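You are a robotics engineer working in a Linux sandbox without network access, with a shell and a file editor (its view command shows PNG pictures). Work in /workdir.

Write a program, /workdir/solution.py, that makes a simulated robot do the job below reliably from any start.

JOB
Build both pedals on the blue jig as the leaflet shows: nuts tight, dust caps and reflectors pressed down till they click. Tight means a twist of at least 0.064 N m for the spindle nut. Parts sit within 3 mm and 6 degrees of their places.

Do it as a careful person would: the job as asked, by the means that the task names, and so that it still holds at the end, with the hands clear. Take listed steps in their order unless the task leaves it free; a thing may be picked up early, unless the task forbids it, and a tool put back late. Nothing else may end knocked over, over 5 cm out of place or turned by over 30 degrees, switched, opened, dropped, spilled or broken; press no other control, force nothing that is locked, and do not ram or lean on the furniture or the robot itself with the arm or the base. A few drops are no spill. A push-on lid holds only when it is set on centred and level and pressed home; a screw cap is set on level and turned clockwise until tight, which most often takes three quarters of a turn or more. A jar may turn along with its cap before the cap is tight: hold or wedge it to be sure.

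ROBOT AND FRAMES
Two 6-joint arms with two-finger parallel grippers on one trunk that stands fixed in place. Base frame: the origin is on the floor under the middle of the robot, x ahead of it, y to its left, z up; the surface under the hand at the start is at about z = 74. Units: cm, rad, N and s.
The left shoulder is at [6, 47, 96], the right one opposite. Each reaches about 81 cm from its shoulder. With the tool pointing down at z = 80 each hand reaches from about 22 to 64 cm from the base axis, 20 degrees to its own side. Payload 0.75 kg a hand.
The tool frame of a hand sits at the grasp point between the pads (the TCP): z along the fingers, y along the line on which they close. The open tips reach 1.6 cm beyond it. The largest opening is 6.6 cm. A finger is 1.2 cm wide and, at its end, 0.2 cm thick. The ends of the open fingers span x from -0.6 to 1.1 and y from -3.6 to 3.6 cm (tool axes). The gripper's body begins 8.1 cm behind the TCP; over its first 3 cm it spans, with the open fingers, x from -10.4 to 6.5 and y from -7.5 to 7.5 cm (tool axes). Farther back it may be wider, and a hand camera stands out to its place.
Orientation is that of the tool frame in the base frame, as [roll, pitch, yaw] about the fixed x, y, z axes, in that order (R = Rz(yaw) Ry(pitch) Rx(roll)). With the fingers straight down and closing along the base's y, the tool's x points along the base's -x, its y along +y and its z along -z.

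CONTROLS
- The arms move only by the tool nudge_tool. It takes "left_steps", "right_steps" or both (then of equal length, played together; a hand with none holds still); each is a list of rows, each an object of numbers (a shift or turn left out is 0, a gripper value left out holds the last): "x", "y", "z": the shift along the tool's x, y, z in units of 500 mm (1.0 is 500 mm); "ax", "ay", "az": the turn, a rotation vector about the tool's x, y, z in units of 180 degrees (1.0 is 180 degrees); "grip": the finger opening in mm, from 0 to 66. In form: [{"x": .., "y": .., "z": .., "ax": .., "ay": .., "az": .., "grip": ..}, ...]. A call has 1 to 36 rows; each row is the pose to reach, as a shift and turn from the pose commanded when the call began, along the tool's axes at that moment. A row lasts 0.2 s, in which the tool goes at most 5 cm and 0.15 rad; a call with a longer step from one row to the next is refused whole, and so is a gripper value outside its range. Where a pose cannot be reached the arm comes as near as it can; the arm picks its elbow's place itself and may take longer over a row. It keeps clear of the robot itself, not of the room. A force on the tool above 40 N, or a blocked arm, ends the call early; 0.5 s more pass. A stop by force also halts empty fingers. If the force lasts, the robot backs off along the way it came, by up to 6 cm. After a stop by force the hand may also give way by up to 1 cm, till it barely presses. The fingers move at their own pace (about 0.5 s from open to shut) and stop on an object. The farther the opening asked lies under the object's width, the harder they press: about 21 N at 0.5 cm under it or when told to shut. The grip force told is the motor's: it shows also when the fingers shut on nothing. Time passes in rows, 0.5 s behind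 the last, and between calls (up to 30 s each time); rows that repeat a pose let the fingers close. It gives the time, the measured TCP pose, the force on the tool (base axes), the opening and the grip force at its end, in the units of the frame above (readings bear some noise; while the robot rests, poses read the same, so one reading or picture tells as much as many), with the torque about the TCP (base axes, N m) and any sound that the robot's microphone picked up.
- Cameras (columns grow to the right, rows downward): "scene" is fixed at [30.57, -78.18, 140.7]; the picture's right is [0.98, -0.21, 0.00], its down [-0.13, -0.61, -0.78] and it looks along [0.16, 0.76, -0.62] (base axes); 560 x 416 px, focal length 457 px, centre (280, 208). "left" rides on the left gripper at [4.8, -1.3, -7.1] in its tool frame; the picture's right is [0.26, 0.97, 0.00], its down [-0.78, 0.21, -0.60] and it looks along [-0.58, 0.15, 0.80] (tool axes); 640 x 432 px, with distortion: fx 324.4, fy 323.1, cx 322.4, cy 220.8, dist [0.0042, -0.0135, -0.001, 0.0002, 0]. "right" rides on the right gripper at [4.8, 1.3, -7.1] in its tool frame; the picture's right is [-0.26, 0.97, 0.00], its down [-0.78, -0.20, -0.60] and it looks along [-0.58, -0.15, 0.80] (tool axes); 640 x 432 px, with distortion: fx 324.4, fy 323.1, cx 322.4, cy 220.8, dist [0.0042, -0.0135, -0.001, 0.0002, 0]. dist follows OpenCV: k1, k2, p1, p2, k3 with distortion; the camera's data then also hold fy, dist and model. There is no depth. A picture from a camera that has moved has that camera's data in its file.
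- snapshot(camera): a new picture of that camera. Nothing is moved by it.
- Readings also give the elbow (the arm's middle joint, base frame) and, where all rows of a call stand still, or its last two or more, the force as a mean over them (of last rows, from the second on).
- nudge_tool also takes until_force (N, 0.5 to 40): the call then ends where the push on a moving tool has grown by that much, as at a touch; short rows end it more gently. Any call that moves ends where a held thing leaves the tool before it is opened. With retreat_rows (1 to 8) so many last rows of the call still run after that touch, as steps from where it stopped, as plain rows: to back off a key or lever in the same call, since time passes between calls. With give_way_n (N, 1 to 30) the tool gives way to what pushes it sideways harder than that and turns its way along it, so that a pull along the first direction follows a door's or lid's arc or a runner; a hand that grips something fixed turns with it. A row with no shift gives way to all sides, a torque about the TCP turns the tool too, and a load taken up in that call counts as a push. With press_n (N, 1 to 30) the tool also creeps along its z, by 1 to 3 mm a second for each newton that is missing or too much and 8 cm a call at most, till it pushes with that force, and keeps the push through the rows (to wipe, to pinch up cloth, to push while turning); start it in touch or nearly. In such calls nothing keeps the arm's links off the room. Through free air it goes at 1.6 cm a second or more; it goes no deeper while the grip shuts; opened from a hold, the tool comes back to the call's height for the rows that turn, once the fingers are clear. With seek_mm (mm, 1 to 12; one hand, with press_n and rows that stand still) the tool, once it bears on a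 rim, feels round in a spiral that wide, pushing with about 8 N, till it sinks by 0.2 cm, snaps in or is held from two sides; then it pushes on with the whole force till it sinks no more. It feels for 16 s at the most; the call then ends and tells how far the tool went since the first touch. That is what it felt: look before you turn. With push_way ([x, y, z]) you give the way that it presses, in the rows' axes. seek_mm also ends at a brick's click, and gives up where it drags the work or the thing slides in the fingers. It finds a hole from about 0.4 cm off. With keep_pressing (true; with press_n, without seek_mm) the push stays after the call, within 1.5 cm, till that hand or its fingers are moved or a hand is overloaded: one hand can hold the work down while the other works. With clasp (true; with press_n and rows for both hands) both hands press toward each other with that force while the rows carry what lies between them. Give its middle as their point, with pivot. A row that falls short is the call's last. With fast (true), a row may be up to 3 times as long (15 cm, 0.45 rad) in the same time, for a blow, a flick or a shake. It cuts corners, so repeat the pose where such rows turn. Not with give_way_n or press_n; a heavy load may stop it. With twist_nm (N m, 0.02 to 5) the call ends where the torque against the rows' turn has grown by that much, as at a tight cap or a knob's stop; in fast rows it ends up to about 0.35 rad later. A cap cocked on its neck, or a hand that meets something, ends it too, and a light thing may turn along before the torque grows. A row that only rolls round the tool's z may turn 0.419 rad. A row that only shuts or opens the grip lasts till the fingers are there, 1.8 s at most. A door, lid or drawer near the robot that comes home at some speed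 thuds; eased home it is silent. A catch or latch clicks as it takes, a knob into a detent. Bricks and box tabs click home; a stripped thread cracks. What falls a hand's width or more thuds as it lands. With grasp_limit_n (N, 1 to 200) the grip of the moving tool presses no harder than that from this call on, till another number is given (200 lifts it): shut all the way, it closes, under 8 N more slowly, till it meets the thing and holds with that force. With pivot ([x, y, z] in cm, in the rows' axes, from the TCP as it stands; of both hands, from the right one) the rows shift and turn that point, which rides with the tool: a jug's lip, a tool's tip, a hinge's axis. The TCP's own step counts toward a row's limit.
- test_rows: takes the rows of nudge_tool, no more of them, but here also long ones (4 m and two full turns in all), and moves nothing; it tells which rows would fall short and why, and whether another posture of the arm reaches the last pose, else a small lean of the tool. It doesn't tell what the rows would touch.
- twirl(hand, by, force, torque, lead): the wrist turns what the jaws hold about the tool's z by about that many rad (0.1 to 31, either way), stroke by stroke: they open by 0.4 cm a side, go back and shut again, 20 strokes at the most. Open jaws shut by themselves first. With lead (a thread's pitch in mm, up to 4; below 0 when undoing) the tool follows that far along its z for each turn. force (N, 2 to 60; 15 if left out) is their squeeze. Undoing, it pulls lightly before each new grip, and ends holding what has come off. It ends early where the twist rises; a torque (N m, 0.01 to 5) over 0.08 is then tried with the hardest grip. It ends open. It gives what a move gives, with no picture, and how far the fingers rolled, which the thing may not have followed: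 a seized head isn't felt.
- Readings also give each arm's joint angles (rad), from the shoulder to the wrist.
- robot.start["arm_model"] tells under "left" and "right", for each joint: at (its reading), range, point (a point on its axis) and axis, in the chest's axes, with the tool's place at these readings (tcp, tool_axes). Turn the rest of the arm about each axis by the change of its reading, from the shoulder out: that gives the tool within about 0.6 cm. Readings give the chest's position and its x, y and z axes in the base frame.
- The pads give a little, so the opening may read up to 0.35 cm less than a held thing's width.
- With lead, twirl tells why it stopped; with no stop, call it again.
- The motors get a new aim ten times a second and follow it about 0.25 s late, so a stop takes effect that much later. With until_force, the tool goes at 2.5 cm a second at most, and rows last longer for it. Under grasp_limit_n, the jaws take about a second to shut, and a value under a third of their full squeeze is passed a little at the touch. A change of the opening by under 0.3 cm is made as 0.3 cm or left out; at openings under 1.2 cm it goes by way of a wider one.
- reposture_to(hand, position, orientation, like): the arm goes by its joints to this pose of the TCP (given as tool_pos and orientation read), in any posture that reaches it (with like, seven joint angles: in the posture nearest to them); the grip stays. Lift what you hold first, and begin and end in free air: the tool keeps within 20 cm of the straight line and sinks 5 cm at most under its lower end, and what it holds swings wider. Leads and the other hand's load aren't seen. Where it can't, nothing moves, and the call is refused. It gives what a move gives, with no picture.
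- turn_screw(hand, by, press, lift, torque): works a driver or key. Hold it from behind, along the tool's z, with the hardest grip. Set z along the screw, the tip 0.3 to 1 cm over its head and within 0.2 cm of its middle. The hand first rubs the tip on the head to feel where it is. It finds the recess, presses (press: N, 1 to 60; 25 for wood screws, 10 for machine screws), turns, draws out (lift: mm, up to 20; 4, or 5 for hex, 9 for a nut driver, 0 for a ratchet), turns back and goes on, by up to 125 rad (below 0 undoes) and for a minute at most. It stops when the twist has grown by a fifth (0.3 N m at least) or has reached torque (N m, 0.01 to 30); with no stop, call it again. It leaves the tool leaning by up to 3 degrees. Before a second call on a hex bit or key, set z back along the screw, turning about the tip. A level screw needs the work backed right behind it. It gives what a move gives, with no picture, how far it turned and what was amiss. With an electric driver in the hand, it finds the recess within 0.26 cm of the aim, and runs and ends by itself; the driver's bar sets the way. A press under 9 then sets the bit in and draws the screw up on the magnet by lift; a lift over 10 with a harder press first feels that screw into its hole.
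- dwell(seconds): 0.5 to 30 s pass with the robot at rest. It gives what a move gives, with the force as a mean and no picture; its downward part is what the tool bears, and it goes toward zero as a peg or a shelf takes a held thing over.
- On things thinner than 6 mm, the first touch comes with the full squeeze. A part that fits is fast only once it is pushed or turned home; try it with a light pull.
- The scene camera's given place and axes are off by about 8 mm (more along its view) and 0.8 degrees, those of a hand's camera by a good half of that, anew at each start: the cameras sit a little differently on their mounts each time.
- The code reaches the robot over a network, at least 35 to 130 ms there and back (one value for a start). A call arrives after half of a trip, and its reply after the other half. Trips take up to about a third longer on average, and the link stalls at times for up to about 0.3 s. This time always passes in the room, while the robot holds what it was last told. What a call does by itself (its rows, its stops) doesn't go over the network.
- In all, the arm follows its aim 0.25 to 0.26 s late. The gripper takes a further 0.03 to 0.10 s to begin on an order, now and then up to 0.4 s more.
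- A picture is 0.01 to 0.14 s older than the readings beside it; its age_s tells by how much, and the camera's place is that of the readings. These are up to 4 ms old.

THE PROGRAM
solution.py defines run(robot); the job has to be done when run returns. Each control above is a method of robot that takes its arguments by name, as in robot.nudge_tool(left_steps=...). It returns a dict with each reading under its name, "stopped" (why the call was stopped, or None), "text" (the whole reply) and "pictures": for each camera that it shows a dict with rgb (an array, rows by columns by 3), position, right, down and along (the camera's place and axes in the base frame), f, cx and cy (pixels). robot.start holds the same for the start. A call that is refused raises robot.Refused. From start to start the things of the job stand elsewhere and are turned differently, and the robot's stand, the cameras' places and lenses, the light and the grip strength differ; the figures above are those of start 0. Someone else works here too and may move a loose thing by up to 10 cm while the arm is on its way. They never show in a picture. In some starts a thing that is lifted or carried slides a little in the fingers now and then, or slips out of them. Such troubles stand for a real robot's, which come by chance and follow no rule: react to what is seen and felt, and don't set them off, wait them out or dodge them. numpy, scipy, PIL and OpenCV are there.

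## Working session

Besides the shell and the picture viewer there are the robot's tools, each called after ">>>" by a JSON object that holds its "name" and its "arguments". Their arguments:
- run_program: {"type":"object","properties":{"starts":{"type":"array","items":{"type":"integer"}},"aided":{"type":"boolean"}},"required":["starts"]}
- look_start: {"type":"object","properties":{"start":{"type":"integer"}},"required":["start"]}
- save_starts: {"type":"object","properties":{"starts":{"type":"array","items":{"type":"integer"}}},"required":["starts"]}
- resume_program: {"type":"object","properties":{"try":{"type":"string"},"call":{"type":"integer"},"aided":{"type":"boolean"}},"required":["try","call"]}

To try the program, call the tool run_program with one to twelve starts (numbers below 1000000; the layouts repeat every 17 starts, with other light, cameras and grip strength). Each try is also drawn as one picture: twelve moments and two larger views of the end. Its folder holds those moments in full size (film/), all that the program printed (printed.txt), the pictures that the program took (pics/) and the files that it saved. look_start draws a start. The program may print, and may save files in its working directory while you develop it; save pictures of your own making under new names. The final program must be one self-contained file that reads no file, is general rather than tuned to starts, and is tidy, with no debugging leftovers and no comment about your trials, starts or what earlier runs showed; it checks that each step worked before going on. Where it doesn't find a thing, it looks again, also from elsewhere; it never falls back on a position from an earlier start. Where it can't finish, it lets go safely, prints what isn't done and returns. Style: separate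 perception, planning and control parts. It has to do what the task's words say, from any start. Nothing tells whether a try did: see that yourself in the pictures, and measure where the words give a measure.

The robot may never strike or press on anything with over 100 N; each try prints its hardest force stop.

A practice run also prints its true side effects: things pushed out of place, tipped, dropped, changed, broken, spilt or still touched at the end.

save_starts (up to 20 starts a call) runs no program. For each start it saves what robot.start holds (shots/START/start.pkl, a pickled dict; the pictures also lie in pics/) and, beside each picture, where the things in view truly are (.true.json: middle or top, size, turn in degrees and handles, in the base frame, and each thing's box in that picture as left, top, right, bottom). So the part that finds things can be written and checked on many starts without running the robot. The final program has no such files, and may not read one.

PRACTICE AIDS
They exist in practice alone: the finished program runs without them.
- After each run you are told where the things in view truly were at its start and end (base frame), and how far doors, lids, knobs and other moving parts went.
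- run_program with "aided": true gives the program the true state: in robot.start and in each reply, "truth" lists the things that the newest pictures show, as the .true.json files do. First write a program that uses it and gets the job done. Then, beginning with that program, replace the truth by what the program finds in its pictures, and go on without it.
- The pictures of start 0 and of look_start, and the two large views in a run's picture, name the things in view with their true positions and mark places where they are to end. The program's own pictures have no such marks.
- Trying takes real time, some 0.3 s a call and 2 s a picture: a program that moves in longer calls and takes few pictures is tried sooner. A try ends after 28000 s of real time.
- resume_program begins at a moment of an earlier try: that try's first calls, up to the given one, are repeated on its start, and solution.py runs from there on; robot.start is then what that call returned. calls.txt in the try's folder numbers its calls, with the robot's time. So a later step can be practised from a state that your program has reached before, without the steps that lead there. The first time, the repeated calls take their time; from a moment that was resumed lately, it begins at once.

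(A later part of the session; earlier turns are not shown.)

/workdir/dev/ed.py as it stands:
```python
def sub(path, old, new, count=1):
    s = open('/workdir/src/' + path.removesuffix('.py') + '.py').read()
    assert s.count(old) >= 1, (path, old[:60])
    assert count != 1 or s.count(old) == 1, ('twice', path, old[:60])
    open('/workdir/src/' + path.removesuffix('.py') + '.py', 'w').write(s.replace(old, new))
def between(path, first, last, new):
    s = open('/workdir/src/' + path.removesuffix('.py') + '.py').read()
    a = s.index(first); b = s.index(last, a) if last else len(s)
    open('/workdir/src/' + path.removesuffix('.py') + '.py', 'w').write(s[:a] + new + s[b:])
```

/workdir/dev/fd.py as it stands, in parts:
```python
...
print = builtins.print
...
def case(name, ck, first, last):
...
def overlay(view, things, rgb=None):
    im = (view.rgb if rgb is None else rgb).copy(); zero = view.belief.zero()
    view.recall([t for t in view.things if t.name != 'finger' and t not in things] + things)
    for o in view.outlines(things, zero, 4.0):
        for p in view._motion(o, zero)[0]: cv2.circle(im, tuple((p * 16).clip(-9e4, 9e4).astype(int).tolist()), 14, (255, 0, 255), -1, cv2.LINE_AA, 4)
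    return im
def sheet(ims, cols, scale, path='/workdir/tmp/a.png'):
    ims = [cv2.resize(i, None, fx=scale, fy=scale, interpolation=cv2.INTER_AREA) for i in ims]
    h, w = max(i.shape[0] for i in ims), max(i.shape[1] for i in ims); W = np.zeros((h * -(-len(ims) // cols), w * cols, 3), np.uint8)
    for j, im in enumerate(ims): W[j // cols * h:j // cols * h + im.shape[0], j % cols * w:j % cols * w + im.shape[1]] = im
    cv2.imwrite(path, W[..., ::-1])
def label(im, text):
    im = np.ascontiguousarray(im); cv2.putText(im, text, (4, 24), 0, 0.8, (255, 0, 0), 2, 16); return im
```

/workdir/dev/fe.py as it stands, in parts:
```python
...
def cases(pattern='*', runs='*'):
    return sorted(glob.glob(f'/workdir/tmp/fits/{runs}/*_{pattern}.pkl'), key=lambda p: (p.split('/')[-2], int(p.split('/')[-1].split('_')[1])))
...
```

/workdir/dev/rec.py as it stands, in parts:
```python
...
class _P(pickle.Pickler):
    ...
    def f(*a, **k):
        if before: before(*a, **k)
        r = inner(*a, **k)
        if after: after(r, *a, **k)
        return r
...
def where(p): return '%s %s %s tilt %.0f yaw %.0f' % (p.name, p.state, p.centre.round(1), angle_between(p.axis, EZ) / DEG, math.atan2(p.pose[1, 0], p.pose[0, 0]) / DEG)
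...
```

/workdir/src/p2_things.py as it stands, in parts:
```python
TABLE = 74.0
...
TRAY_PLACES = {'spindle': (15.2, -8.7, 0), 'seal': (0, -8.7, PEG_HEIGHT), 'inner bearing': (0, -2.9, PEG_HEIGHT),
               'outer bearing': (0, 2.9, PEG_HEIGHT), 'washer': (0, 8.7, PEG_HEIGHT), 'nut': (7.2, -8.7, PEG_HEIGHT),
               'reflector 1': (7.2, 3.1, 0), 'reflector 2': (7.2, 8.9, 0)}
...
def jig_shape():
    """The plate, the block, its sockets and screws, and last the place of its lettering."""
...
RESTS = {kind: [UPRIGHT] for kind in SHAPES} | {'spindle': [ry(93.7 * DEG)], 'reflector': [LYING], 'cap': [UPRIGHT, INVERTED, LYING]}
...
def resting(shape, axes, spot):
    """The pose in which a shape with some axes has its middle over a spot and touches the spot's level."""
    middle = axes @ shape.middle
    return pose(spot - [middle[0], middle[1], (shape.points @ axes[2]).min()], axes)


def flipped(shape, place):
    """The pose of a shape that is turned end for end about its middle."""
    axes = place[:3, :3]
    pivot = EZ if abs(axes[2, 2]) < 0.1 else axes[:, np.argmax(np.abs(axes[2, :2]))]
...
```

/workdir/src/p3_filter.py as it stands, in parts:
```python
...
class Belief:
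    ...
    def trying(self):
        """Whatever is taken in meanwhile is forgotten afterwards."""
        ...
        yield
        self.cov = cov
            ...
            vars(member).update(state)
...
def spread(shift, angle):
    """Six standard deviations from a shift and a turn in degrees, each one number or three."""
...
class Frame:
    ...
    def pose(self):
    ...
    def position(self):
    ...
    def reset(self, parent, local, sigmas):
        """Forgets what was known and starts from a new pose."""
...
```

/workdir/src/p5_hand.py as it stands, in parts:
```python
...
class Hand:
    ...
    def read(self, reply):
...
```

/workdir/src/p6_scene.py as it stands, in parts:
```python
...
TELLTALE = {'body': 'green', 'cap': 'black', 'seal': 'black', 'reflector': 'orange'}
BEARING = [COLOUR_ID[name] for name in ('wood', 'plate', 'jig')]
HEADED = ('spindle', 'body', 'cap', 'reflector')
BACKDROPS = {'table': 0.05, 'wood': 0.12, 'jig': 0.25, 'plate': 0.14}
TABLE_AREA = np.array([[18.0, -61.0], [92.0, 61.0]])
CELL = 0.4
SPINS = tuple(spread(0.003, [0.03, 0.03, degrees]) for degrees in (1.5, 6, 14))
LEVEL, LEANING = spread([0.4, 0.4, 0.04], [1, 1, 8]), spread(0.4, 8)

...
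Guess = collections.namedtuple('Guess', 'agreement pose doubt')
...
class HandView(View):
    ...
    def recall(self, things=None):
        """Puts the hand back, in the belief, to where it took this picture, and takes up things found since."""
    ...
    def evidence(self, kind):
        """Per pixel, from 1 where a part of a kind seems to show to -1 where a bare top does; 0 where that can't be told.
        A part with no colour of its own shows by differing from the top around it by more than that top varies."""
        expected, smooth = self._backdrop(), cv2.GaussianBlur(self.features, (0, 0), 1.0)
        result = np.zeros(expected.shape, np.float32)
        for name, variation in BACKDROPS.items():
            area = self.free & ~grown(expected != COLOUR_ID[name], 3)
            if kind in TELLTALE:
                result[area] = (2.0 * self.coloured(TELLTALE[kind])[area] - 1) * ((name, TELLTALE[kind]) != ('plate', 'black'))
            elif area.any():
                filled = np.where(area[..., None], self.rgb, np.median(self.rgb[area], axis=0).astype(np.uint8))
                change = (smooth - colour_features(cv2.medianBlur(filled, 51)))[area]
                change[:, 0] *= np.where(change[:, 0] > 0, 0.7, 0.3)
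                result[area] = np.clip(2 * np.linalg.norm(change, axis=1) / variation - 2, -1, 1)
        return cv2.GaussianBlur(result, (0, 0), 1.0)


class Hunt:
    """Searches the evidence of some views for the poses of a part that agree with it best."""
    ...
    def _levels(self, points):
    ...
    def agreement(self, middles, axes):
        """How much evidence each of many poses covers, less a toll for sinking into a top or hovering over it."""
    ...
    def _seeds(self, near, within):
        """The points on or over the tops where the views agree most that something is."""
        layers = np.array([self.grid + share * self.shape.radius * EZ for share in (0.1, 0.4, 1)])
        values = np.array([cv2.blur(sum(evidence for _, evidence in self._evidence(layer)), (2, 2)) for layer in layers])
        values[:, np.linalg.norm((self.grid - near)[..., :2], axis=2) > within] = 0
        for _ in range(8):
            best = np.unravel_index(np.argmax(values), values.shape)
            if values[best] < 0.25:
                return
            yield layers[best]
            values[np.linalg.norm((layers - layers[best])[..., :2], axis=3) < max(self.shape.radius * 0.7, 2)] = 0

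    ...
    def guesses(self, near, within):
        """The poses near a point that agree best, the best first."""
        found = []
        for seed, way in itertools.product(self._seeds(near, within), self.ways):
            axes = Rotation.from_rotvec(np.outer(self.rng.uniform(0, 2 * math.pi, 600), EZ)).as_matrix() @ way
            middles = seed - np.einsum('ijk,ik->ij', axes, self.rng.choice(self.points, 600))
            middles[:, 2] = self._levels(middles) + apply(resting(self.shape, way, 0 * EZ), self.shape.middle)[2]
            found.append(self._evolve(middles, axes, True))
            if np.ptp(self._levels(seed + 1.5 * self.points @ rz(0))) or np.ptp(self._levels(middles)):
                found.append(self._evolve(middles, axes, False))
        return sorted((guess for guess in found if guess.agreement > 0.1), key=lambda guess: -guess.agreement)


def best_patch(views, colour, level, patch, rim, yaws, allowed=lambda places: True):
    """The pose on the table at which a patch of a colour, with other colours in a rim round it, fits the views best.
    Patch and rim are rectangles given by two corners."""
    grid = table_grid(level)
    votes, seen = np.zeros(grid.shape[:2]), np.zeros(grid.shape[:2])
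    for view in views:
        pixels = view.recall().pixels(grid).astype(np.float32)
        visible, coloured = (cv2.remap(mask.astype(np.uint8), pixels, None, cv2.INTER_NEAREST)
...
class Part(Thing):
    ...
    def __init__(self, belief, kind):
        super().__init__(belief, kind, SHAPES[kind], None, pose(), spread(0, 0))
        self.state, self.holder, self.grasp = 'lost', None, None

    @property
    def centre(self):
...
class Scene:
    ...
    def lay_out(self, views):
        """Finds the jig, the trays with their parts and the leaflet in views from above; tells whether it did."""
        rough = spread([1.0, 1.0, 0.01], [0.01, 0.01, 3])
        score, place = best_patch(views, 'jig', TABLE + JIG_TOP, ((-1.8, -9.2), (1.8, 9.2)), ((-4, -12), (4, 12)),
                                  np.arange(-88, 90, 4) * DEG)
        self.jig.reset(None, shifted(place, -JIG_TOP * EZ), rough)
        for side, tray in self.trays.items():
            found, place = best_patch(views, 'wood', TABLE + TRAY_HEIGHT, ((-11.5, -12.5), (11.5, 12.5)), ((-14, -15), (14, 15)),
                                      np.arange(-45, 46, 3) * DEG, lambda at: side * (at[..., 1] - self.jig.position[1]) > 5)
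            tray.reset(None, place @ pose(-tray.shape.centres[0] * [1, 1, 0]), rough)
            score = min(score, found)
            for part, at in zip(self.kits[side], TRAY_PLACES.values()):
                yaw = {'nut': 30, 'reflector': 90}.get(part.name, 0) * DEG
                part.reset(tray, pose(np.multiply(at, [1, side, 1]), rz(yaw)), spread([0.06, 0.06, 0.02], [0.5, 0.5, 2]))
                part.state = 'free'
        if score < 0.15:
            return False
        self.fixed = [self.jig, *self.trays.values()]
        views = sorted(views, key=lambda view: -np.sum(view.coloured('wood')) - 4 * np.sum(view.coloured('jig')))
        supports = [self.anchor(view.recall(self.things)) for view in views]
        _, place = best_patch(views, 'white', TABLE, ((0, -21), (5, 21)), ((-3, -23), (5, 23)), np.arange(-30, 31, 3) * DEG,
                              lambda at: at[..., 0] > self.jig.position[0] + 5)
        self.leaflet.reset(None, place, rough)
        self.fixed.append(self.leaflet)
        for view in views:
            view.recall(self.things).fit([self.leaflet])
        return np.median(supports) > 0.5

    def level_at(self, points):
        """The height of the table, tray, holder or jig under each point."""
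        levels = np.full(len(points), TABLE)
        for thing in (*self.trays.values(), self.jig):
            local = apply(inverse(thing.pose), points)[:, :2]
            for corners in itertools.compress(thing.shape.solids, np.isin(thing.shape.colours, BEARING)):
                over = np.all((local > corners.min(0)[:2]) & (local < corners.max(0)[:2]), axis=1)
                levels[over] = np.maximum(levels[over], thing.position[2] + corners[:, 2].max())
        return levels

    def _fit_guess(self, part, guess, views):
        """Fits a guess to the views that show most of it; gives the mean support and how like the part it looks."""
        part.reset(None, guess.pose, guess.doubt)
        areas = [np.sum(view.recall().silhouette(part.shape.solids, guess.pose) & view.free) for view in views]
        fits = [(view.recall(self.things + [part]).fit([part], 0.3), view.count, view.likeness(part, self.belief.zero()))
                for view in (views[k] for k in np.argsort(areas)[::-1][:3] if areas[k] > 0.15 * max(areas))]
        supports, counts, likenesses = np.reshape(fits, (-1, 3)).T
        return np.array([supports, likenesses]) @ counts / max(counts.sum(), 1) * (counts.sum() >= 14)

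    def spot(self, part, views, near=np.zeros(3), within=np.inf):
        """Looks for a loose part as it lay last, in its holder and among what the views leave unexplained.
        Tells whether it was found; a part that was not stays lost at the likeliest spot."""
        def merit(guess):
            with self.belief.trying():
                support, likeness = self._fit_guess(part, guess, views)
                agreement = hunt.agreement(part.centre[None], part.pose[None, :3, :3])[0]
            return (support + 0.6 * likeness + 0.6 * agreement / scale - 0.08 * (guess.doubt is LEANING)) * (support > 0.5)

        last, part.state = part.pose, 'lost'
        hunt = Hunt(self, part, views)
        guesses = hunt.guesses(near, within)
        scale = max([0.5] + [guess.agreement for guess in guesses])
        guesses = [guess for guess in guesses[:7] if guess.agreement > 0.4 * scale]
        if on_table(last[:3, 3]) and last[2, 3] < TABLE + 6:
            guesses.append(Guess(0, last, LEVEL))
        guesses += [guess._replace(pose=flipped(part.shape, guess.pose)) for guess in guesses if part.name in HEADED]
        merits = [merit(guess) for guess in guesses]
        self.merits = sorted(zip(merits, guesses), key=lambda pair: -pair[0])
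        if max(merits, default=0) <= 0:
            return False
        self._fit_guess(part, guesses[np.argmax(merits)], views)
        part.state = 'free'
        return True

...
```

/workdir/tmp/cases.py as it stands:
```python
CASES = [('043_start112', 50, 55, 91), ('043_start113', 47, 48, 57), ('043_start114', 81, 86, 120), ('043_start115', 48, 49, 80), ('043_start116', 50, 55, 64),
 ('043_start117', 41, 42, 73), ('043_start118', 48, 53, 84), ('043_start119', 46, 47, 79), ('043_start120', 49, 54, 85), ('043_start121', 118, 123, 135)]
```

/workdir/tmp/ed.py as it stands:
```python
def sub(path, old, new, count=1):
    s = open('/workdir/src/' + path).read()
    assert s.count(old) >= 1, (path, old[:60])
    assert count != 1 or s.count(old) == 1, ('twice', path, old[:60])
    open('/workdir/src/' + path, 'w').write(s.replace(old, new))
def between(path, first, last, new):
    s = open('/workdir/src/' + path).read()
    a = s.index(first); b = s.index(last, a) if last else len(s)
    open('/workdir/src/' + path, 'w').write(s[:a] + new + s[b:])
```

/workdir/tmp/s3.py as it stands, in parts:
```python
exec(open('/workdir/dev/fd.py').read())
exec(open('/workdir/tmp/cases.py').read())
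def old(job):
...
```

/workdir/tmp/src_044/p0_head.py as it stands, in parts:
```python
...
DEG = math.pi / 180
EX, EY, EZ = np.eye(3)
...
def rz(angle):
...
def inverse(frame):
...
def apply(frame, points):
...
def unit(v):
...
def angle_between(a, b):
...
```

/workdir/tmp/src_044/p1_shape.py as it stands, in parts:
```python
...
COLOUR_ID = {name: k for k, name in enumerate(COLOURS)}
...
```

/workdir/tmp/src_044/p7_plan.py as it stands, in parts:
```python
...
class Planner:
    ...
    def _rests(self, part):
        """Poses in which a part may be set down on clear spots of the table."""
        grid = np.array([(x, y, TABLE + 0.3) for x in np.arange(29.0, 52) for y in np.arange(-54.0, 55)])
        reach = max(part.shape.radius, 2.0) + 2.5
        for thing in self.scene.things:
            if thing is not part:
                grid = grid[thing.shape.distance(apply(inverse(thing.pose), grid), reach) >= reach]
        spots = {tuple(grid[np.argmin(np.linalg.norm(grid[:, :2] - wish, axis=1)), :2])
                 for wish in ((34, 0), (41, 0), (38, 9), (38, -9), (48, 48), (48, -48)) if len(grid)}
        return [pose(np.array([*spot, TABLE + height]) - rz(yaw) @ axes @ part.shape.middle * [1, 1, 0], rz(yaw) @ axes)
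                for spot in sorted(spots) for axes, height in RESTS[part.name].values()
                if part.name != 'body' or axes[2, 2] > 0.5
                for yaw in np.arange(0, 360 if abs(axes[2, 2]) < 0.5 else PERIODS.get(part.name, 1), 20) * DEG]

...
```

View /workdir/tmp/a.png

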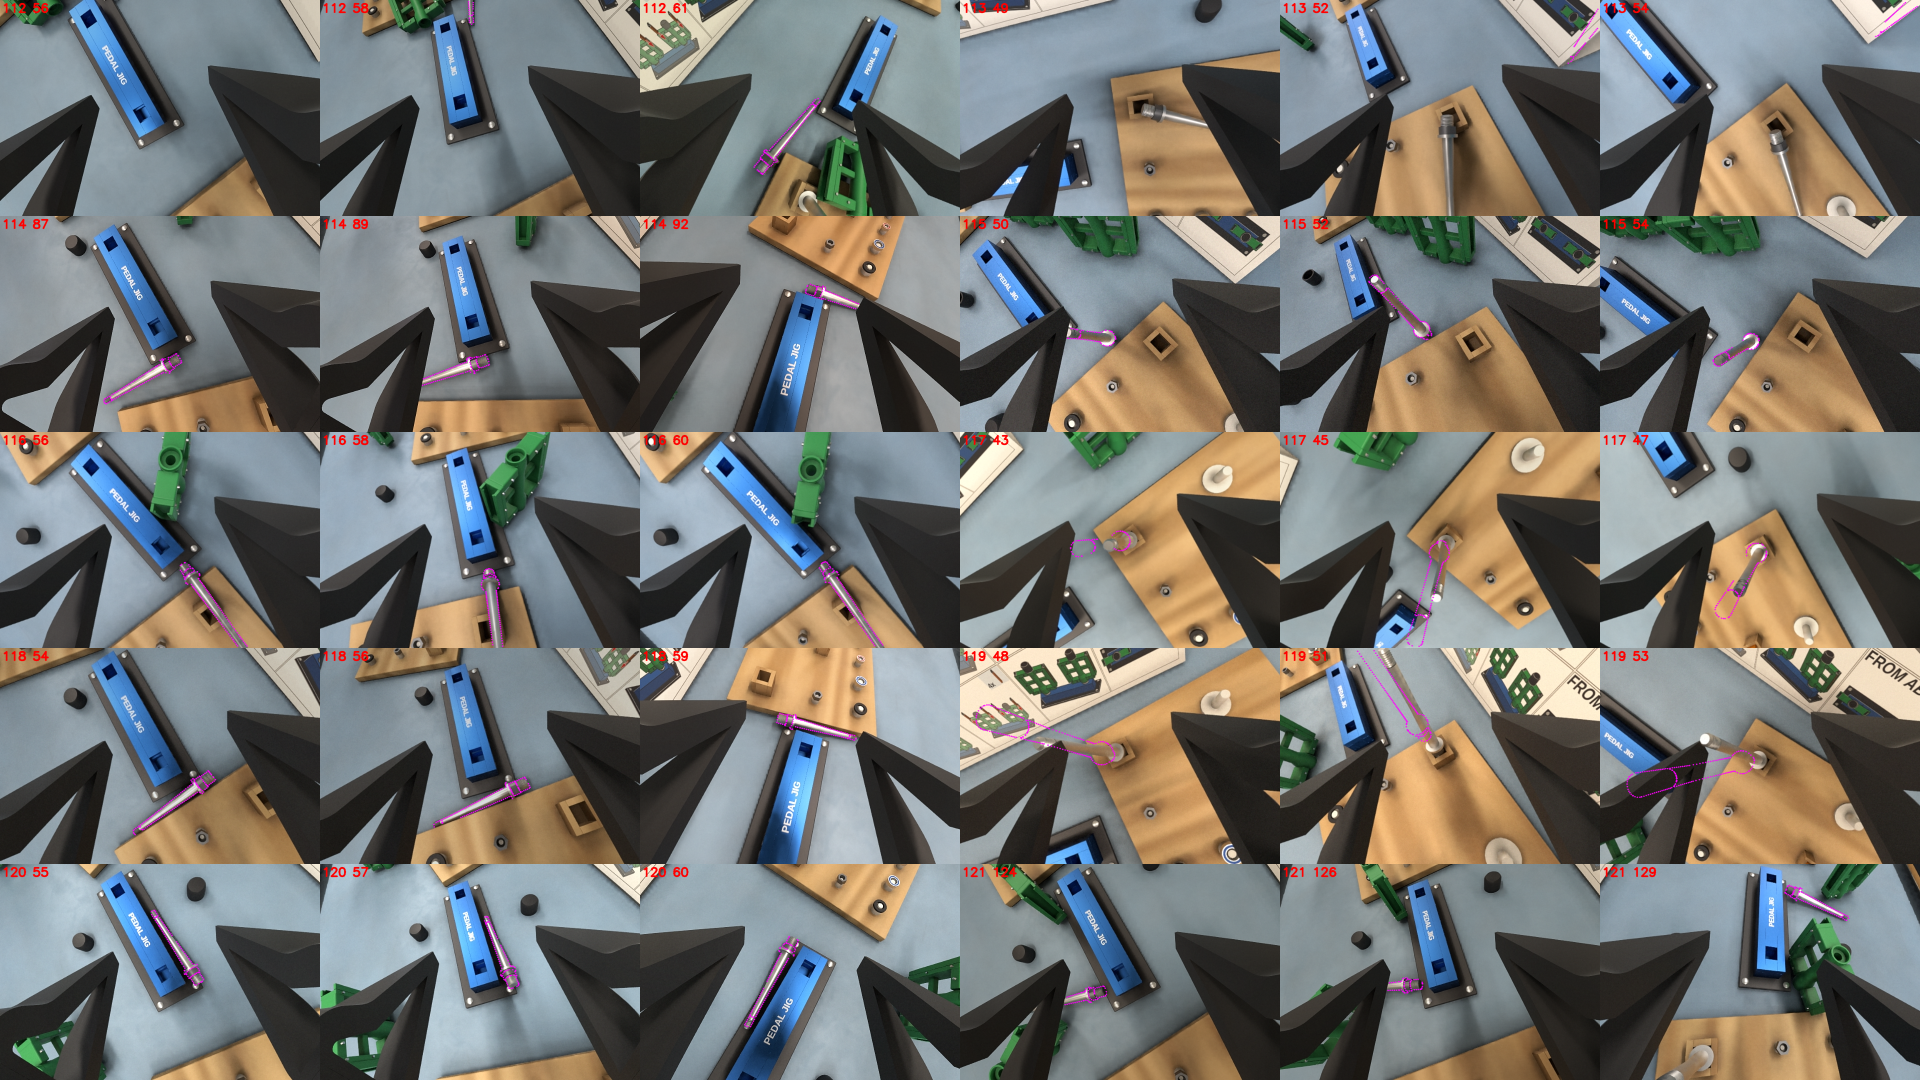

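```bash
cd /workdir; cat > tmp/s4.py <<'EOF'
exec(open('/workdir/dev/fd.py').read())
exec(open('/workdir/tmp/cases.py').read())
ims = []
for c in [CASES[k] for k in (1, 5, 7)]:
    job, views = case(c[0], c[1], c[2], c[2] + 9); job.scene.jig.shape = jig_shape(); views = views[:3]
    for v in views: ims.append(label(overlay(v, job.scene.fixed), '%s %d' % (c[0][-3:], v.number)))
    for v in views:
        e = v.recall(job.scene.things).evidence('spindle'); ims.append(np.repeat(((e + 1) * 127).astype(np.uint8)[..., None], 3, 2))
sheet(ims, 6, 0.5)
EOF
OMP_NUM_THREADS=1 python tmp/s4.py
```

```text
(no output)
```

View /workdir/tmp/a.png

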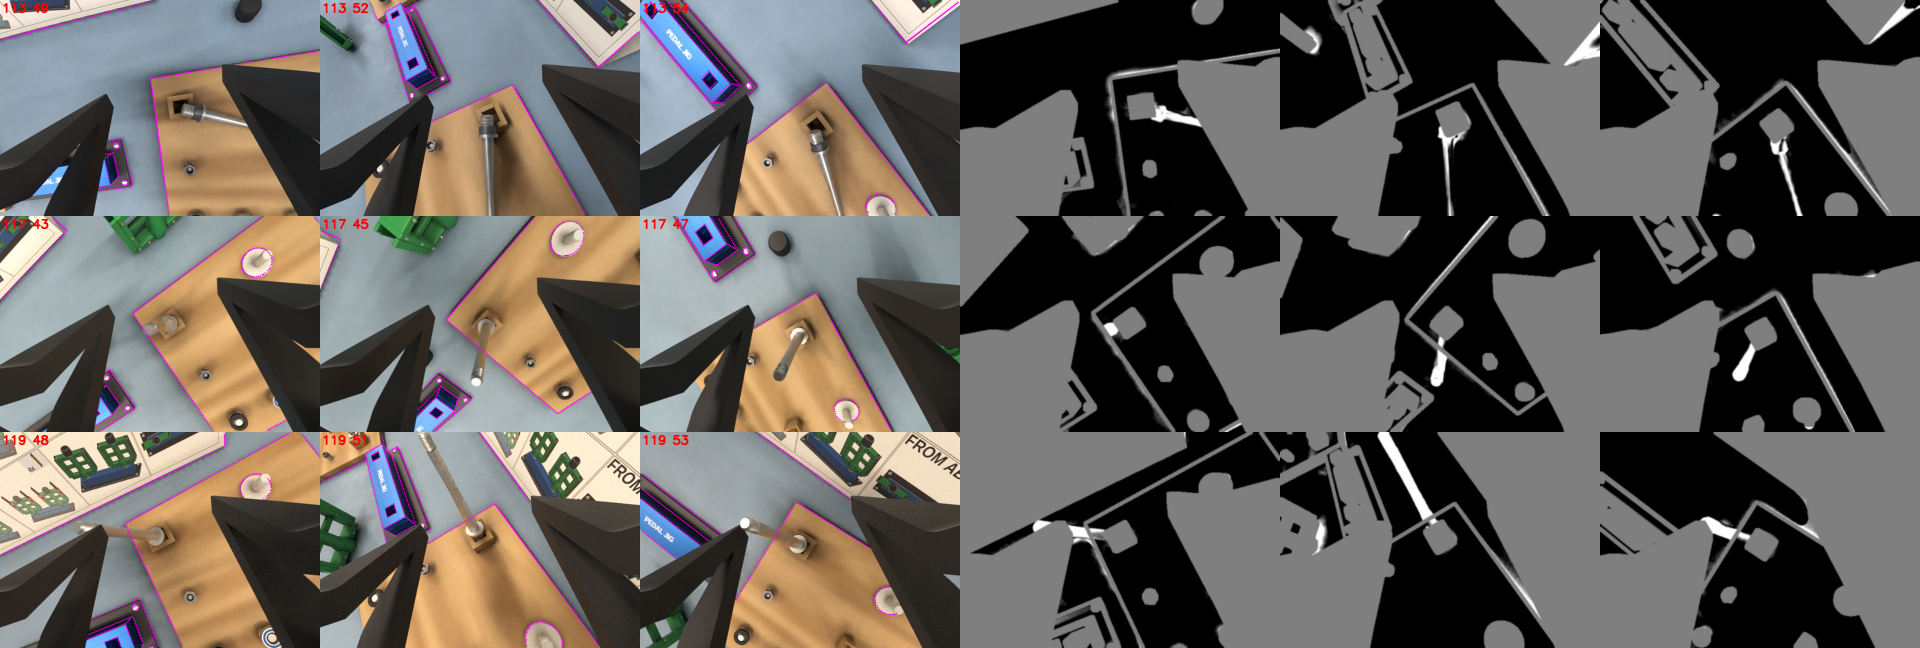

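```bash
cd /workdir; cat > tmp/s5.py <<'EOF'
exec(open('/workdir/dev/fd.py').read())
exec(open('/workdir/tmp/cases.py').read())
ims = []
for c in [CASES[k] for k in (5, 7)]:
    job, views = case(c[0], c[1], c[2], c[2] + 9); job.scene.jig.shape = jig_shape(); views = views[:3]; sc = job.scene
    part = next(p for p in sc.parts if p.state == 'lost')
    hunt = Hunt(sc, part, views); print([s.round(1) for s in hunt._seeds(part.centre, 30)])
    for dz in (0, 1.5):
        home = sc.trays[-1].pose @ pose((15.2, 8.7, dz)); part.local = home
        print(where(part), hunt.agreement(part.centre[None], home[None, :3, :3]))
        with sc.belief.trying():
            print(sc._fit_guess(part, Guess(0, home, spread([.3, .3, .1], 4)), views), where(part), hunt.agreement(part.centre[None], part.pose[None, :3, :3]))
            for v in views: ims.append(label(overlay(v, [part]), '%s %d' % (c[0][-3:], v.number)))
sheet(ims, 6, 0.5)
EOF
OMP_NUM_THREADS=1 python tmp/s5.py
```

```text
[array([ 55.6, -18.6,  76.5]), array([ 62. , -34.2,  74.6]), array([ 68.8, -27. ,  74.6]), array([ 58.4, -22.2,  83.2]), array([ 62.4, -20.2,  74.6]), array([ 38.8, -25.4,  74.6]), array([ 44.4, -25.4,  81.7])]
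spindle lost [ 57.8 -22.5  81.7] tilt 0 yaw -1 [-0.35]
[0.83 0.33] spindle lost [ 57.7 -22.5  81.6] tilt 0 yaw -2 [-0.37]
spindle lost [ 57.8 -22.5  83.2] tilt 0 yaw -1 [0.06]
[0.3  0.26] spindle lost [ 58.  -22.9  83.1] tilt 2 yaw -1 [-0.15]
[array([ 63.6, -13.4,  81.7]), array([46.4, -3.8, 74.6]), array([ 51.2, -10.2,  80.3]), array([47.2, -8.2, 76.5]), array([ 68.4, -21. ,  74.6])]
spindle lost [ 63.5 -16.1  81.7] tilt 0 yaw 3 [-0.4]
[0.57 0.44] spindle lost [ 63.5 -15.4  81.7] tilt 5 yaw 3 [-0.28]
spindle lost [ 63.5 -16.1  83.2] tilt 0 yaw 3 [-0.06]
[0.5  0.33] spindle lost [ 63.6 -15.6  82.9] tilt 5 yaw 3 [-0.13]
```

View /workdir/tmp/a.png

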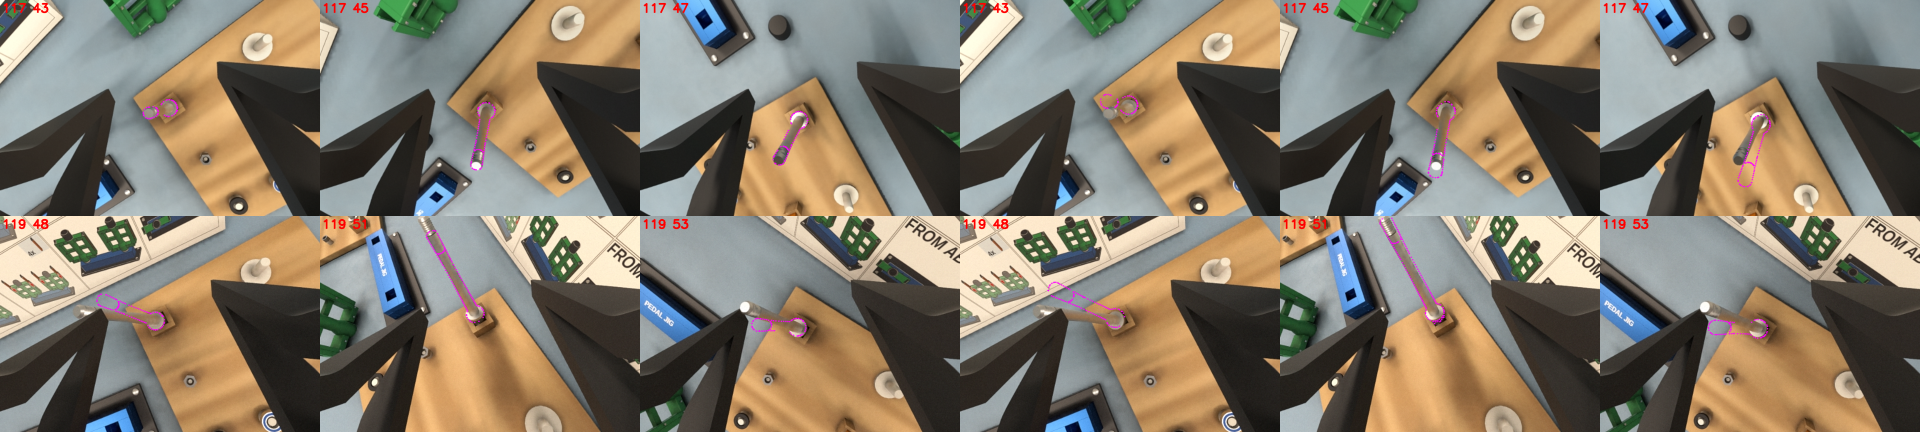

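```bash
cd /workdir/dev; python - <<'EOF'
from ed import *
between('p6_scene', '    def level_at(self, points):', '    def _fit_guess', '''    def level_at(self, points):
        """The height of the table, tray or jig under each point."""
        levels = np.full(len(points), TABLE)
        for thing, solid in ((self.trays[1], 0), (self.trays[-1], 0), (self.jig, 0), (self.jig, 1)):
            corners, local = thing.shape.solids[solid], apply(inverse(thing.pose), points)
            over = np.all((local > corners.min(0))[:, :2] & (local < corners.max(0))[:, :2], axis=1)
            levels[over] = thing.position[2] + corners[:, 2].max()
        return levels

''')
sub('p6_scene', '''BEARING = [COLOUR_ID[name] for name in ('wood', 'plate', 'jig')]
''', '')
sub('p6_scene', 'CELL = 0.4\n', 'CELL = 0.4\nFARTHEST = 74.0\n')
sub('p6_scene', '''        values[:, np.linalg.norm((self.grid - near)[..., :2], axis=2) > within] = 0
''', '''        values[:, (np.linalg.norm((self.grid - near)[..., :2], axis=2) > within) | (self.grid[..., 0] > FARTHEST)] = 0
''')
sub('p6_scene', "np.linalg.norm(change, axis=1) / variation - 2, -1, 1)", "np.linalg.norm(change, axis=1) / variation - 2, -0.6, 1)")
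sub('p6_scene', '''            if np.ptp(self._levels(seed + 1.5 * self.points @ rz(0))) or np.ptp(self._levels(middles)):
''', '''            if self._levels(middles).max() > TABLE or self._levels(seed + 2 * self.shape.radius * unit(middles - seed)).max() > TABLE:
''')
sub('p6_scene', '''        return sorted((guess for guess in found if guess.agreement > 0.1), key=lambda guess: -guess.agreement)
''', '''        return sorted((guess for guess in found if guess.agreement > 0.1), key=lambda guess: -guess.agreement)

    def leads(self, near, within):
        """The best poses at a few separate spots."""
        leads = []
        for guess in self.guesses(near, within):
            if all(np.linalg.norm(apply(guess.pose - lead, self.shape.middle)[:2]) > self.shape.radius + 2 for lead in leads):
                leads.append(guess.pose)
        return leads[:3]
''')
sub('p6_scene', '''        guesses += [guess._replace(pose=flipped(part.shape, guess.pose)) for guess in guesses if part.name in HEADED]
''', '''        guesses += [guess._replace(pose=flipped(part.shape, guess.pose)) for guess in guesses if part.name in HEADED]
        guesses += [Guess(0, part.home.pose, LEVEL)] if part.home and np.linalg.norm((part.home.position - near)[:2]) < within else []
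''')
sub('p6_scene', '''        self.state, self.holder, self.grasp = 'lost', None, None
''', '''        self.state, self.holder, self.grasp, self.home = 'lost', None, None, None
''')
sub('p6_scene', '''                part.state = 'free'
        if score < 0.15:''', '''                part.state, part.home = 'free', Mark(tray, part.local)
        if score < 0.15:''')
EOF
cd ..; ls dev shots | head -80; grep -n "spot" runs/044_start12[589]/log.txt | head -60
```

```text
dev:
an1.py
an2.py
an3.py
an4.py
an5.py
an6.py
an7.py
an8.py
an9.py
base0.py
cc.py
cl.py
drop.py
dry.py
drysum.py
e0.py
e1.py
e2.py
e3.py
e4.py
e5.py
e6.py
e7.py
ed.py
f1.py
f10.py
f2.py
f3.py
f4.py
f5.py
f6.py
f7.py
f8.py
f9.py
fake.py
fd.py
fe.py
geo.json
geo.py
gm.py
jigpos.py
k1.py
k2.py
k3.py
k4.py
k5.py
k6.py
ld.py
lg.py
lib.py
lifts.py
only_survey.py
rec.py
rerun.py
res.sh
rp.py
s0.py
sheet.py
sl.py
st.py
stop_on.py
t1.py
t2.py
t3.py
t4.py
t5.py
tg.py
tq.py
vs.py
x2.py
x3.py
x4.py
x5.py
x6.py
x7.py
x8.py
x9.py
zoom.py

runs/044_start125/log.txt:1:#27 spot True body free [69.  21.1 78.3] tilt 0 yaw 95 ['leafl 0.88/22']
runs/044_start125/log.txt:2:#27 spot True cap free [45.   3.2 75. ] tilt 0 yaw 0 ['leafl 0.88/22']
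runs/044_start125/log.txt:3:#27 spot True body free [ 56.3 -23.6  79.7] tilt 0 yaw 32 ['body 0.88/274']
runs/044_start125/log.txt:4:#27 spot True cap free [ 51.  -10.7  75.3] tilt 151 yaw -169 ['cap 0.54/20']
runs/044_start125/log.txt:13:#30 spot True cap free [ 51.1 -10.8  75.4] tilt 151 yaw -171 ['cap 0.76/88']
runs/044_start125/log.txt:27:#39 spot True cap free [ 51.1 -10.8  75.4] tilt 151 yaw -170 ['cap 0.74/89']
runs/044_start125/log.txt:41:#51 spot True cap free [ 51.1 -10.8  75.4] tilt 151 yaw -170 ['cap 0.76/91']
runs/044_start125/log.txt:55:#62 spot True cap free [ 51.1 -10.8  75.4] tilt 151 yaw -171 ['cap 0.77/90']
runs/044_start125/log.txt:69:#73 spot True cap free [ 51.1 -10.8  75.4] tilt 151 yaw -171 ['cap 0.78/90']
runs/044_start125/log.txt:83:#84 spot True cap free [ 51.1 -10.8  75.4] tilt 151 yaw -171 ['cap 0.79/88']
runs/044_start125/log.txt:307:#343 spot True body free [68.9 21.1 78.3] tilt 0 yaw 95 ['body 0.89/467']
runs/044_start125/log.txt:368:#435 spot True body free [ 56.3 -23.6  79.9] tilt 0 yaw 32 ['body 0.91/277']
runs/044_start125/log.txt:1189:#1088 spot True cap free [45.   3.3 75. ] tilt 0 yaw -3 ['cap 0.94/106']
runs/044_start125/log.txt:1235:#1130 spot True cap free [ 51.2 -10.8  75.4] tilt 151 yaw -172 ['cap 0.68/92']
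runs/044_start125/log.txt:1249:#1142 spot True cap free [ 51.1 -10.8  75.4] tilt 152 yaw -171 ['cap 0.67/93']
runs/044_start128/log.txt:1:#27 spot True body free [63.2 -8.2 78.3] tilt 0 yaw 60 ['body 0.58/16']
runs/044_start128/log.txt:2:#27 spot True cap free [42.1  2.3 75. ] tilt 0 yaw 0 ['body 0.58/16']
runs/044_start128/log.txt:3:#27 spot True body free [70.7 23.9 78.3] tilt 0 yaw 86 ['body 0.58/16']
runs/044_start128/log.txt:4:#27 spot True cap free [50.1 11.5 75.5] tilt 1 yaw 0 ['body 0.58/16']
runs/044_start128/log.txt:212:#276 spot True body free [70.7 23.9 78.3] tilt 0 yaw 86 ['body 0.88/504']
runs/044_start128/log.txt:245:#316 spot True body free [63.2 -8.1 78.3] tilt 0 yaw 60 ['body 0.71/241']
runs/044_start128/log.txt:1063:#982 spot True cap free [50.  11.5 75.6] tilt 20 yaw 2 ['cap 0.71/121']
runs/044_start128/log.txt:1083:#1003 spot True cap free [50.1 11.6 75.5] tilt 23 yaw 2 ['cap 0.87/78']
runs/044_start128/log.txt:1129:#1046 spot True cap free [42.1  2.4 75. ] tilt 0 yaw -2 ['cap 0.95/101']
runs/044_start129/log.txt:1:#27 spot True body free [ 67.8 -41.8  79.7] tilt 0 yaw 48 ['body 0.82/383']
runs/044_start129/log.txt:2:#27 spot True cap free [ 38.4 -34.3  75. ] tilt 0 yaw -0 ['body 0.82/383']
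runs/044_start129/log.txt:3:#27 spot True body free [49.9 12.8 76.7] tilt 108 yaw 3 ['body 0.82/383']
runs/044_start129/log.txt:4:#27 spot True cap free [70.1 31.  75. ] tilt 0 yaw -3 ['body 0.82/383']
runs/044_start129/log.txt:10:#30 spot False body lost [49.9 12.8 76.7] tilt 108 yaw 3 ['body 0.54/540']
runs/044_start129/log.txt:16:#33 spot True body free [49.9 12.8 76.7] tilt 109 yaw 3 ['body 0.66/589']
runs/044_start129/log.txt:20:#36 spot True body free [49.9 13.  76.7] tilt 109 yaw 4 ['body 0.58/525']
runs/044_start129/log.txt:35:#48 spot True body free [50.3 13.4 77.2] tilt 68 yaw -173 ['body 0.83/454']
runs/044_start129/log.txt:39:#51 spot True body free [50.2 13.5 77.1] tilt 69 yaw -172 ['body 0.79/487']
runs/044_start129/log.txt:164:#183 spot True body free [51.4 11.8 77. ] tilt 90 yaw -136 ['body 0.88/553']
runs/044_start129/log.txt:267:#328 spot True body free [51.4 11.8 77. ] tilt 91 yaw -135 ['body 0.76/472']
runs/044_start129/log.txt:308:#372 spot True body free [ 67.7 -41.8  79.8] tilt 0 yaw 49 ['body 0.87/332']
runs/044_start129/log.txt:1128:#1133 spot True cap free [70. 31. 75.] tilt 0 yaw -3 ['cap 0.92/107']
runs/044_start129/log.txt:1186:#1185 spot True cap free [ 38.5 -34.3  75. ] tilt 1 yaw 3 ['cap 0.96/102']
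runs/044_start129/log.txt:1263:#1250 spot False reflector lost [54.6  7.3 95.2] tilt 1 yaw 79 ['tray 0.02/149']
runs/044_start129/log.txt:1265:#1253 spot False reflector lost [54.6  7.3 95.2] tilt 1 yaw 79 ['tray 0.04/251']
runs/044_start129/log.txt:1267:#1256 spot False reflector lost [54.6  7.3 95.2] tilt 1 yaw 79 ['tray 0.04/134']
runs/044_start129/log.txt:1280:#1281 spot True reflector free [52.5 26.3 75.6] tilt 90 yaw 33 ['tray 0.94/385']
runs/044_start129/log.txt:1310:#1314 spot True reflector free [52.3 26.2 76.1] tilt 90 yaw 135 ['refle 0.94/120']
runs/044_start129/log.txt:1450:#1399 spot True reflector free [48.1 47.9 74.2] tilt 90 yaw -40 ['refle 0.95/78']
runs/044_start129/log.txt:1454:#1401 spot True reflector free [48.3 47.5 74.2] tilt 90 yaw -77 ['refle 0.61/103']
runs/044_start129/log.txt:1470:#1411 spot True reflector free [48.  48.5 74.3] tilt 89 yaw 103 ['refle 0.94/87']
runs/044_start129/log.txt:1474:#1413 spot True reflector free [48.2 47.7 74.2] tilt 90 yaw -115 ['refle 0.93/105']
```

```bash
cd /workdir/dev; python - <<'EOF'
from ed import *
sub('p6_scene', '''        guesses += [Guess(0, part.home.pose, LEVEL)] if part.home and np.linalg.norm((part.home.position - near)[:2]) < within else []
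''', '''        if part.tray and np.linalg.norm(((home := part.tray.pose @ part.home)[:3, 3] - near)[:2]) < within:
            guesses.append(Guess(0, home, LEVEL))
''')
sub('p6_scene', '''        self.state, self.holder, self.grasp, self.home = 'lost', None, None, None
''', '''        self.state, self.holder, self.grasp = 'lost', None, None
        self.tray, self.home = None, None
''')
sub('p6_scene', '''part.state, part.home = 'free', Mark(tray, part.local)''', '''part.state, part.tray, part.home = 'free', tray, part.local''')
sub('p7_plan', '''        return [pose(np.array([*spot, TABLE + height]) - rz(yaw) @ axes @ part.shape.middle * [1, 1, 0], rz(yaw) @ axes)
                for spot in sorted(spots) for axes, height in RESTS[part.name].values()
                if part.name != 'body' or axes[2, 2] > 0.5
''', '''        return [resting(part.shape, rz(yaw) @ axes, np.array([*spot, TABLE])) for spot in sorted(spots) for axes in RESTS[part.name]
''')
EOF
cd ..; cat >> dev/fd.py <<'EOF'
_restore = restore
def restore(path, robot):
    job = _restore(path, robot); sc = job.scene; sc.jig.shape = jig_shape()
    for side, kit in sc.kits.items():
        for part, at in itertools.zip_longest(kit, TRAY_PLACES.values()):
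            if not hasattr(part, 'tray'):
                part.tray, part.home = (sc.trays[side], pose(np.multiply(at, [1, side, 1]), rz({'nut': 30, 'reflector': 90}.get(part.name, 0) * DEG))) if at else (None, None)
    return job
EOF
cat > tmp/s6.py <<'EOF'
exec(open('/workdir/dev/fd.py').read())
for run in sys.argv[1:]:
    run = os.path.basename(run)
    ck = min(int(f[:-4]) for f in os.listdir(f'/workdir/runs/{run}/ck'))
    job, views = case(run, ck, 1, 27); sc = job.scene; views = views[:12]
    loose = [p for p in sc.parts if p.name in ('body', 'cap')]; olds = [(p.name, p.centre, p.axis) for p in loose]
    for p in loose: p.reset(None, pose(), spread(0, 0)); p.state = 'lost'
    t = time.time(); out = []
    for p in loose:
        ok = sc.spot(p, views); _, c, a = min((o for o in olds if o[0] == p.name), key=lambda o: np.linalg.norm(o[1] - p.centre))
        d, an = np.linalg.norm(c - p.centre), angle_between(a, p.axis) / DEG
        out.append('%s %.2f d %.1f a %.0f%s' % (p.name, sc.merits[0][0] if sc.merits else -1, d, an, '' if ok and d < 0.4 and an < 6 else ' !! ' + where(p) + ' old tilt %.0f' % (angle_between(a, EZ) / DEG)))
    print(run, '%.0fs' % (time.time() - t), ' | '.join(out), flush=True)
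EOF
ls -d runs/044_* runs/043_* | OMP_NUM_THREADS=1 xargs -P2 -n 10 python tmp/s6.py
```

```text
043_start112 39s body 1.54 d 0.2 a 180 !! body free [49.9 12.4 76.7] tilt 72 yaw -177 old tilt 108 | cap 0.00 d 90.2 a 0 !! cap lost [ 0. -0.  1.] tilt 0 yaw 0 old tilt 0 | body 1.55 d 0.1 a 0 | cap 0.00 d 90.2 a 0 !! cap lost [ 0. -0.  1.] tilt 0 yaw 0 old tilt 0
044_start122 42s body 1.59 d 0.0 a 0 | cap 0.00 d 84.9 a 0 !! cap lost [ 0. -0.  1.] tilt 0 yaw 0 old tilt 0 | body 1.58 d 0.1 a 0 | cap 0.00 d 84.9 a 0 !! cap lost [ 0. -0.  1.] tilt 0 yaw 0 old tilt 0
043_start113 35s body 1.43 d 0.0 a 0 | cap 0.00 d 105.2 a 1 !! cap lost [ 0. -0.  1.] tilt 0 yaw 0 old tilt 1 | body 1.31 d 0.1 a 0 | cap 0.00 d 105.2 a 1 !! cap lost [ 0. -0.  1.] tilt 0 yaw 0 old tilt 1
044_start123 37s body 1.57 d 0.1 a 0 | cap 0.00 d 84.5 a 1 !! cap lost [ 0. -0.  1.] tilt 0 yaw 0 old tilt 1 | body 1.53 d 0.0 a 0 | cap 0.00 d 84.5 a 1 !! cap lost [ 0. -0.  1.] tilt 0 yaw 0 old tilt 1
043_start114 40s body 1.57 d 0.0 a 0 | cap 1.84 d 0.0 a 0 | body 1.47 d 0.1 a 0 | cap 1.76 d 0.0 a 0
044_start124 37s body 1.59 d 0.0 a 0 | cap 0.00 d 88.8 a 1 !! cap lost [ 0. -0.  1.] tilt 0 yaw 0 old tilt 1 | body 1.33 d 0.3 a 0 | cap 0.00 d 88.8 a 1 !! cap lost [ 0. -0.  1.] tilt 0 yaw 0 old tilt 1
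043_start115 42s body 1.56 d 0.1 a 0 | cap 1.40 d 0.0 a 180 !! cap free [44.7  7.8 75. ] tilt 179 yaw -128 old tilt 0 | body 1.59 d 0.1 a 0 | cap 1.72 d 0.0 a 0
044_start125 48s body 1.53 d 0.1 a 0 | cap 1.77 d 0.0 a 0 | body 1.62 d 0.0 a 0 | cap 0.00 d 86.6 a 0 !! cap lost [ 0. -0.  1.] tilt 0 yaw 0 old tilt 0
044_start126 34s body 1.62 d 0.1 a 0 | cap 1.82 d 0.1 a 0 | body 1.54 d 0.0 a 0 | cap 0.00 d 86.1 a 0 !! cap lost [ 0. -0.  1.] tilt 0 yaw 0 old tilt 0
043_start116 42s body 1.52 d 0.1 a 0 | cap 0.00 d 83.8 a 0 !! cap lost [ 0. -0.  1.] tilt 0 yaw 0 old tilt 0 | body 1.57 d 0.1 a 0 | cap 0.00 d 83.8 a 0 !! cap lost [ 0. -0.  1.] tilt 0 yaw 0 old tilt 0
044_start127 32s body 1.54 d 0.1 a 0 | cap 0.00 d 86.5 a 0 !! cap lost [ 0. -0.  1.] tilt 0 yaw 0 old tilt 0 | body 1.43 d 0.1 a 0 | cap 0.00 d 86.5 a 0 !! cap lost [ 0. -0.  1.] tilt 0 yaw 0 old tilt 0
043_start117 35s body 1.61 d 0.1 a 0 | cap 1.84 d 0.0 a 0 | body 1.56 d 0.1 a 0 | cap 0.00 d 96.7 a 0 !! cap lost [ 0. -0.  1.] tilt 0 yaw 0 old tilt 0
044_start128 36s body 1.55 d 0.0 a 0 | cap 0.00 d 85.2 a 0 !! cap lost [ 0. -0.  1.] tilt 0 yaw 0 old tilt 0 | body 1.54 d 0.1 a 0 | cap 0.00 d 85.2 a 0 !! cap lost [ 0. -0.  1.] tilt 0 yaw 0 old tilt 0
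043_start118 33s body 1.55 d 0.1 a 0 | cap 1.77 d 0.0 a 0 | body 1.35 d 0.1 a 0 | cap 0.00 d 88.2 a 0 !! cap lost [ 0. -0.  1.] tilt 0 yaw 0 old tilt 0
043_start119 33s body 1.51 d 0.1 a 0 | cap 1.75 d 0.1 a 0 | body 1.62 d 0.1 a 0 | cap 0.00 d 97.2 a 0 !! cap lost [ 0. -0.  1.] tilt 0 yaw 0 old tilt 0
044_start129 36s body 1.53 d 0.2 a 180 !! body free [49.9 12.6 76.7] tilt 72 yaw -176 old tilt 108 | cap 0.00 d 90.2 a 0 !! cap lost [ 0. -0.  1.] tilt 0 yaw 0 old tilt 0 | body 1.52 d 0.2 a 0 | cap 0.00 d 90.2 a 0 !! cap lost [ 0. -0.  1.] tilt 0 yaw 0 old tilt 0
043_start120 34s body 1.54 d 0.1 a 0 | cap 1.85 d 0.1 a 0 | body 1.40 d 0.1 a 0 | cap 1.71 d 0.1 a 0
044_start130 32s body 1.51 d 0.0 a 0 | cap 0.00 d 105.1 a 1 !! cap lost [ 0. -0.  1.] tilt 0 yaw 0 old tilt 1 | body 1.31 d 0.2 a 0 | cap 0.00 d 105.1 a 1 !! cap lost [ 0. -0.  1.] tilt 0 yaw 0 old tilt 1
044_start131 35s body 1.62 d 0.1 a 0 | cap 1.86 d 0.1 a 0 | body 1.46 d 0.0 a 0 | cap 1.74 d 0.1 a 0
043_start121 39s body 1.55 d 0.0 a 0 | cap 1.93 d 0.0 a 0 | body 1.48 d 0.0 a 0 | cap 0.00 d 85.1 a 0 !! cap lost [ 0. -0.  1.] tilt 0 yaw 0 old tilt 0
```

```bash
cd /workdir; cat > tmp/s7.py <<'EOF'
exec(open('/workdir/dev/fd.py').read())
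job, views = case('044_start122', 27, 1, 27); sc = job.scene; views = views[:12]
loose = [p for p in sc.parts if p.name == 'cap']; print([where(p) for p in loose])
for p in loose: p.state = 'lost'
p = loose[0]
t = time.time(); hunt = Hunt(sc, p, views); print(time.time() - t); print([s.round(1) for s in hunt._seeds(0 * EZ, np.inf)]); print(time.time() - t)
for g in hunt.guesses(0 * EZ, np.inf)[:8]: p.local = g.pose; print(g.agreement, where(p))
print(time.time() - t)
ims = []
for v, _, e in hunt.maps: ims += [v.rgb, np.repeat(((e + 1) * 127).astype(np.uint8)[..., None], 3, 2)]
sheet(ims, 6, 0.45)
EOF
OMP_NUM_THREADS=1 python tmp/s7.py
```

```text
['cap free [41.1 -6.1 75. ] tilt 0 yaw 0', 'cap free [38.5 36.7 75. ] tilt 0 yaw -1']
1.0651888847351074
[array([40.8, -5.8, 74.2]), array([18.8,  9. , 74.2]), array([ 18. , -17.4,  74.2]), array([ 18. , -15. ,  74.2]), array([ 18. , -12.6,  74.2]), array([18. ,  7. , 74.2]), array([38.4, 37. , 74.2]), array([18. , 11. , 74.7])]
1.2490818500518799
3.428974914650499 cap lost [17.5  6.9 75. ] tilt 0 yaw -89
3.4162361823848566 cap lost [17.6  6.9 75. ] tilt 0 yaw -0
3.4123733203071773 cap lost [17.5  6.9 75. ] tilt 180 yaw 90
3.412317854316278 cap lost [17.4  6.9 75. ] tilt 180 yaw -89
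3.3842176506841635 cap lost [17.4 15.4 75. ] tilt 180 yaw 174
3.364222202101005 cap lost [17.2  6.8 75.3] tilt 90 yaw 176
3.363695698297235 cap lost [17.2  6.8 75.3] tilt 90 yaw 176
3.360567501643189 cap lost [17.5 15.4 75. ] tilt 0 yaw 87
3.6958186626434326
```

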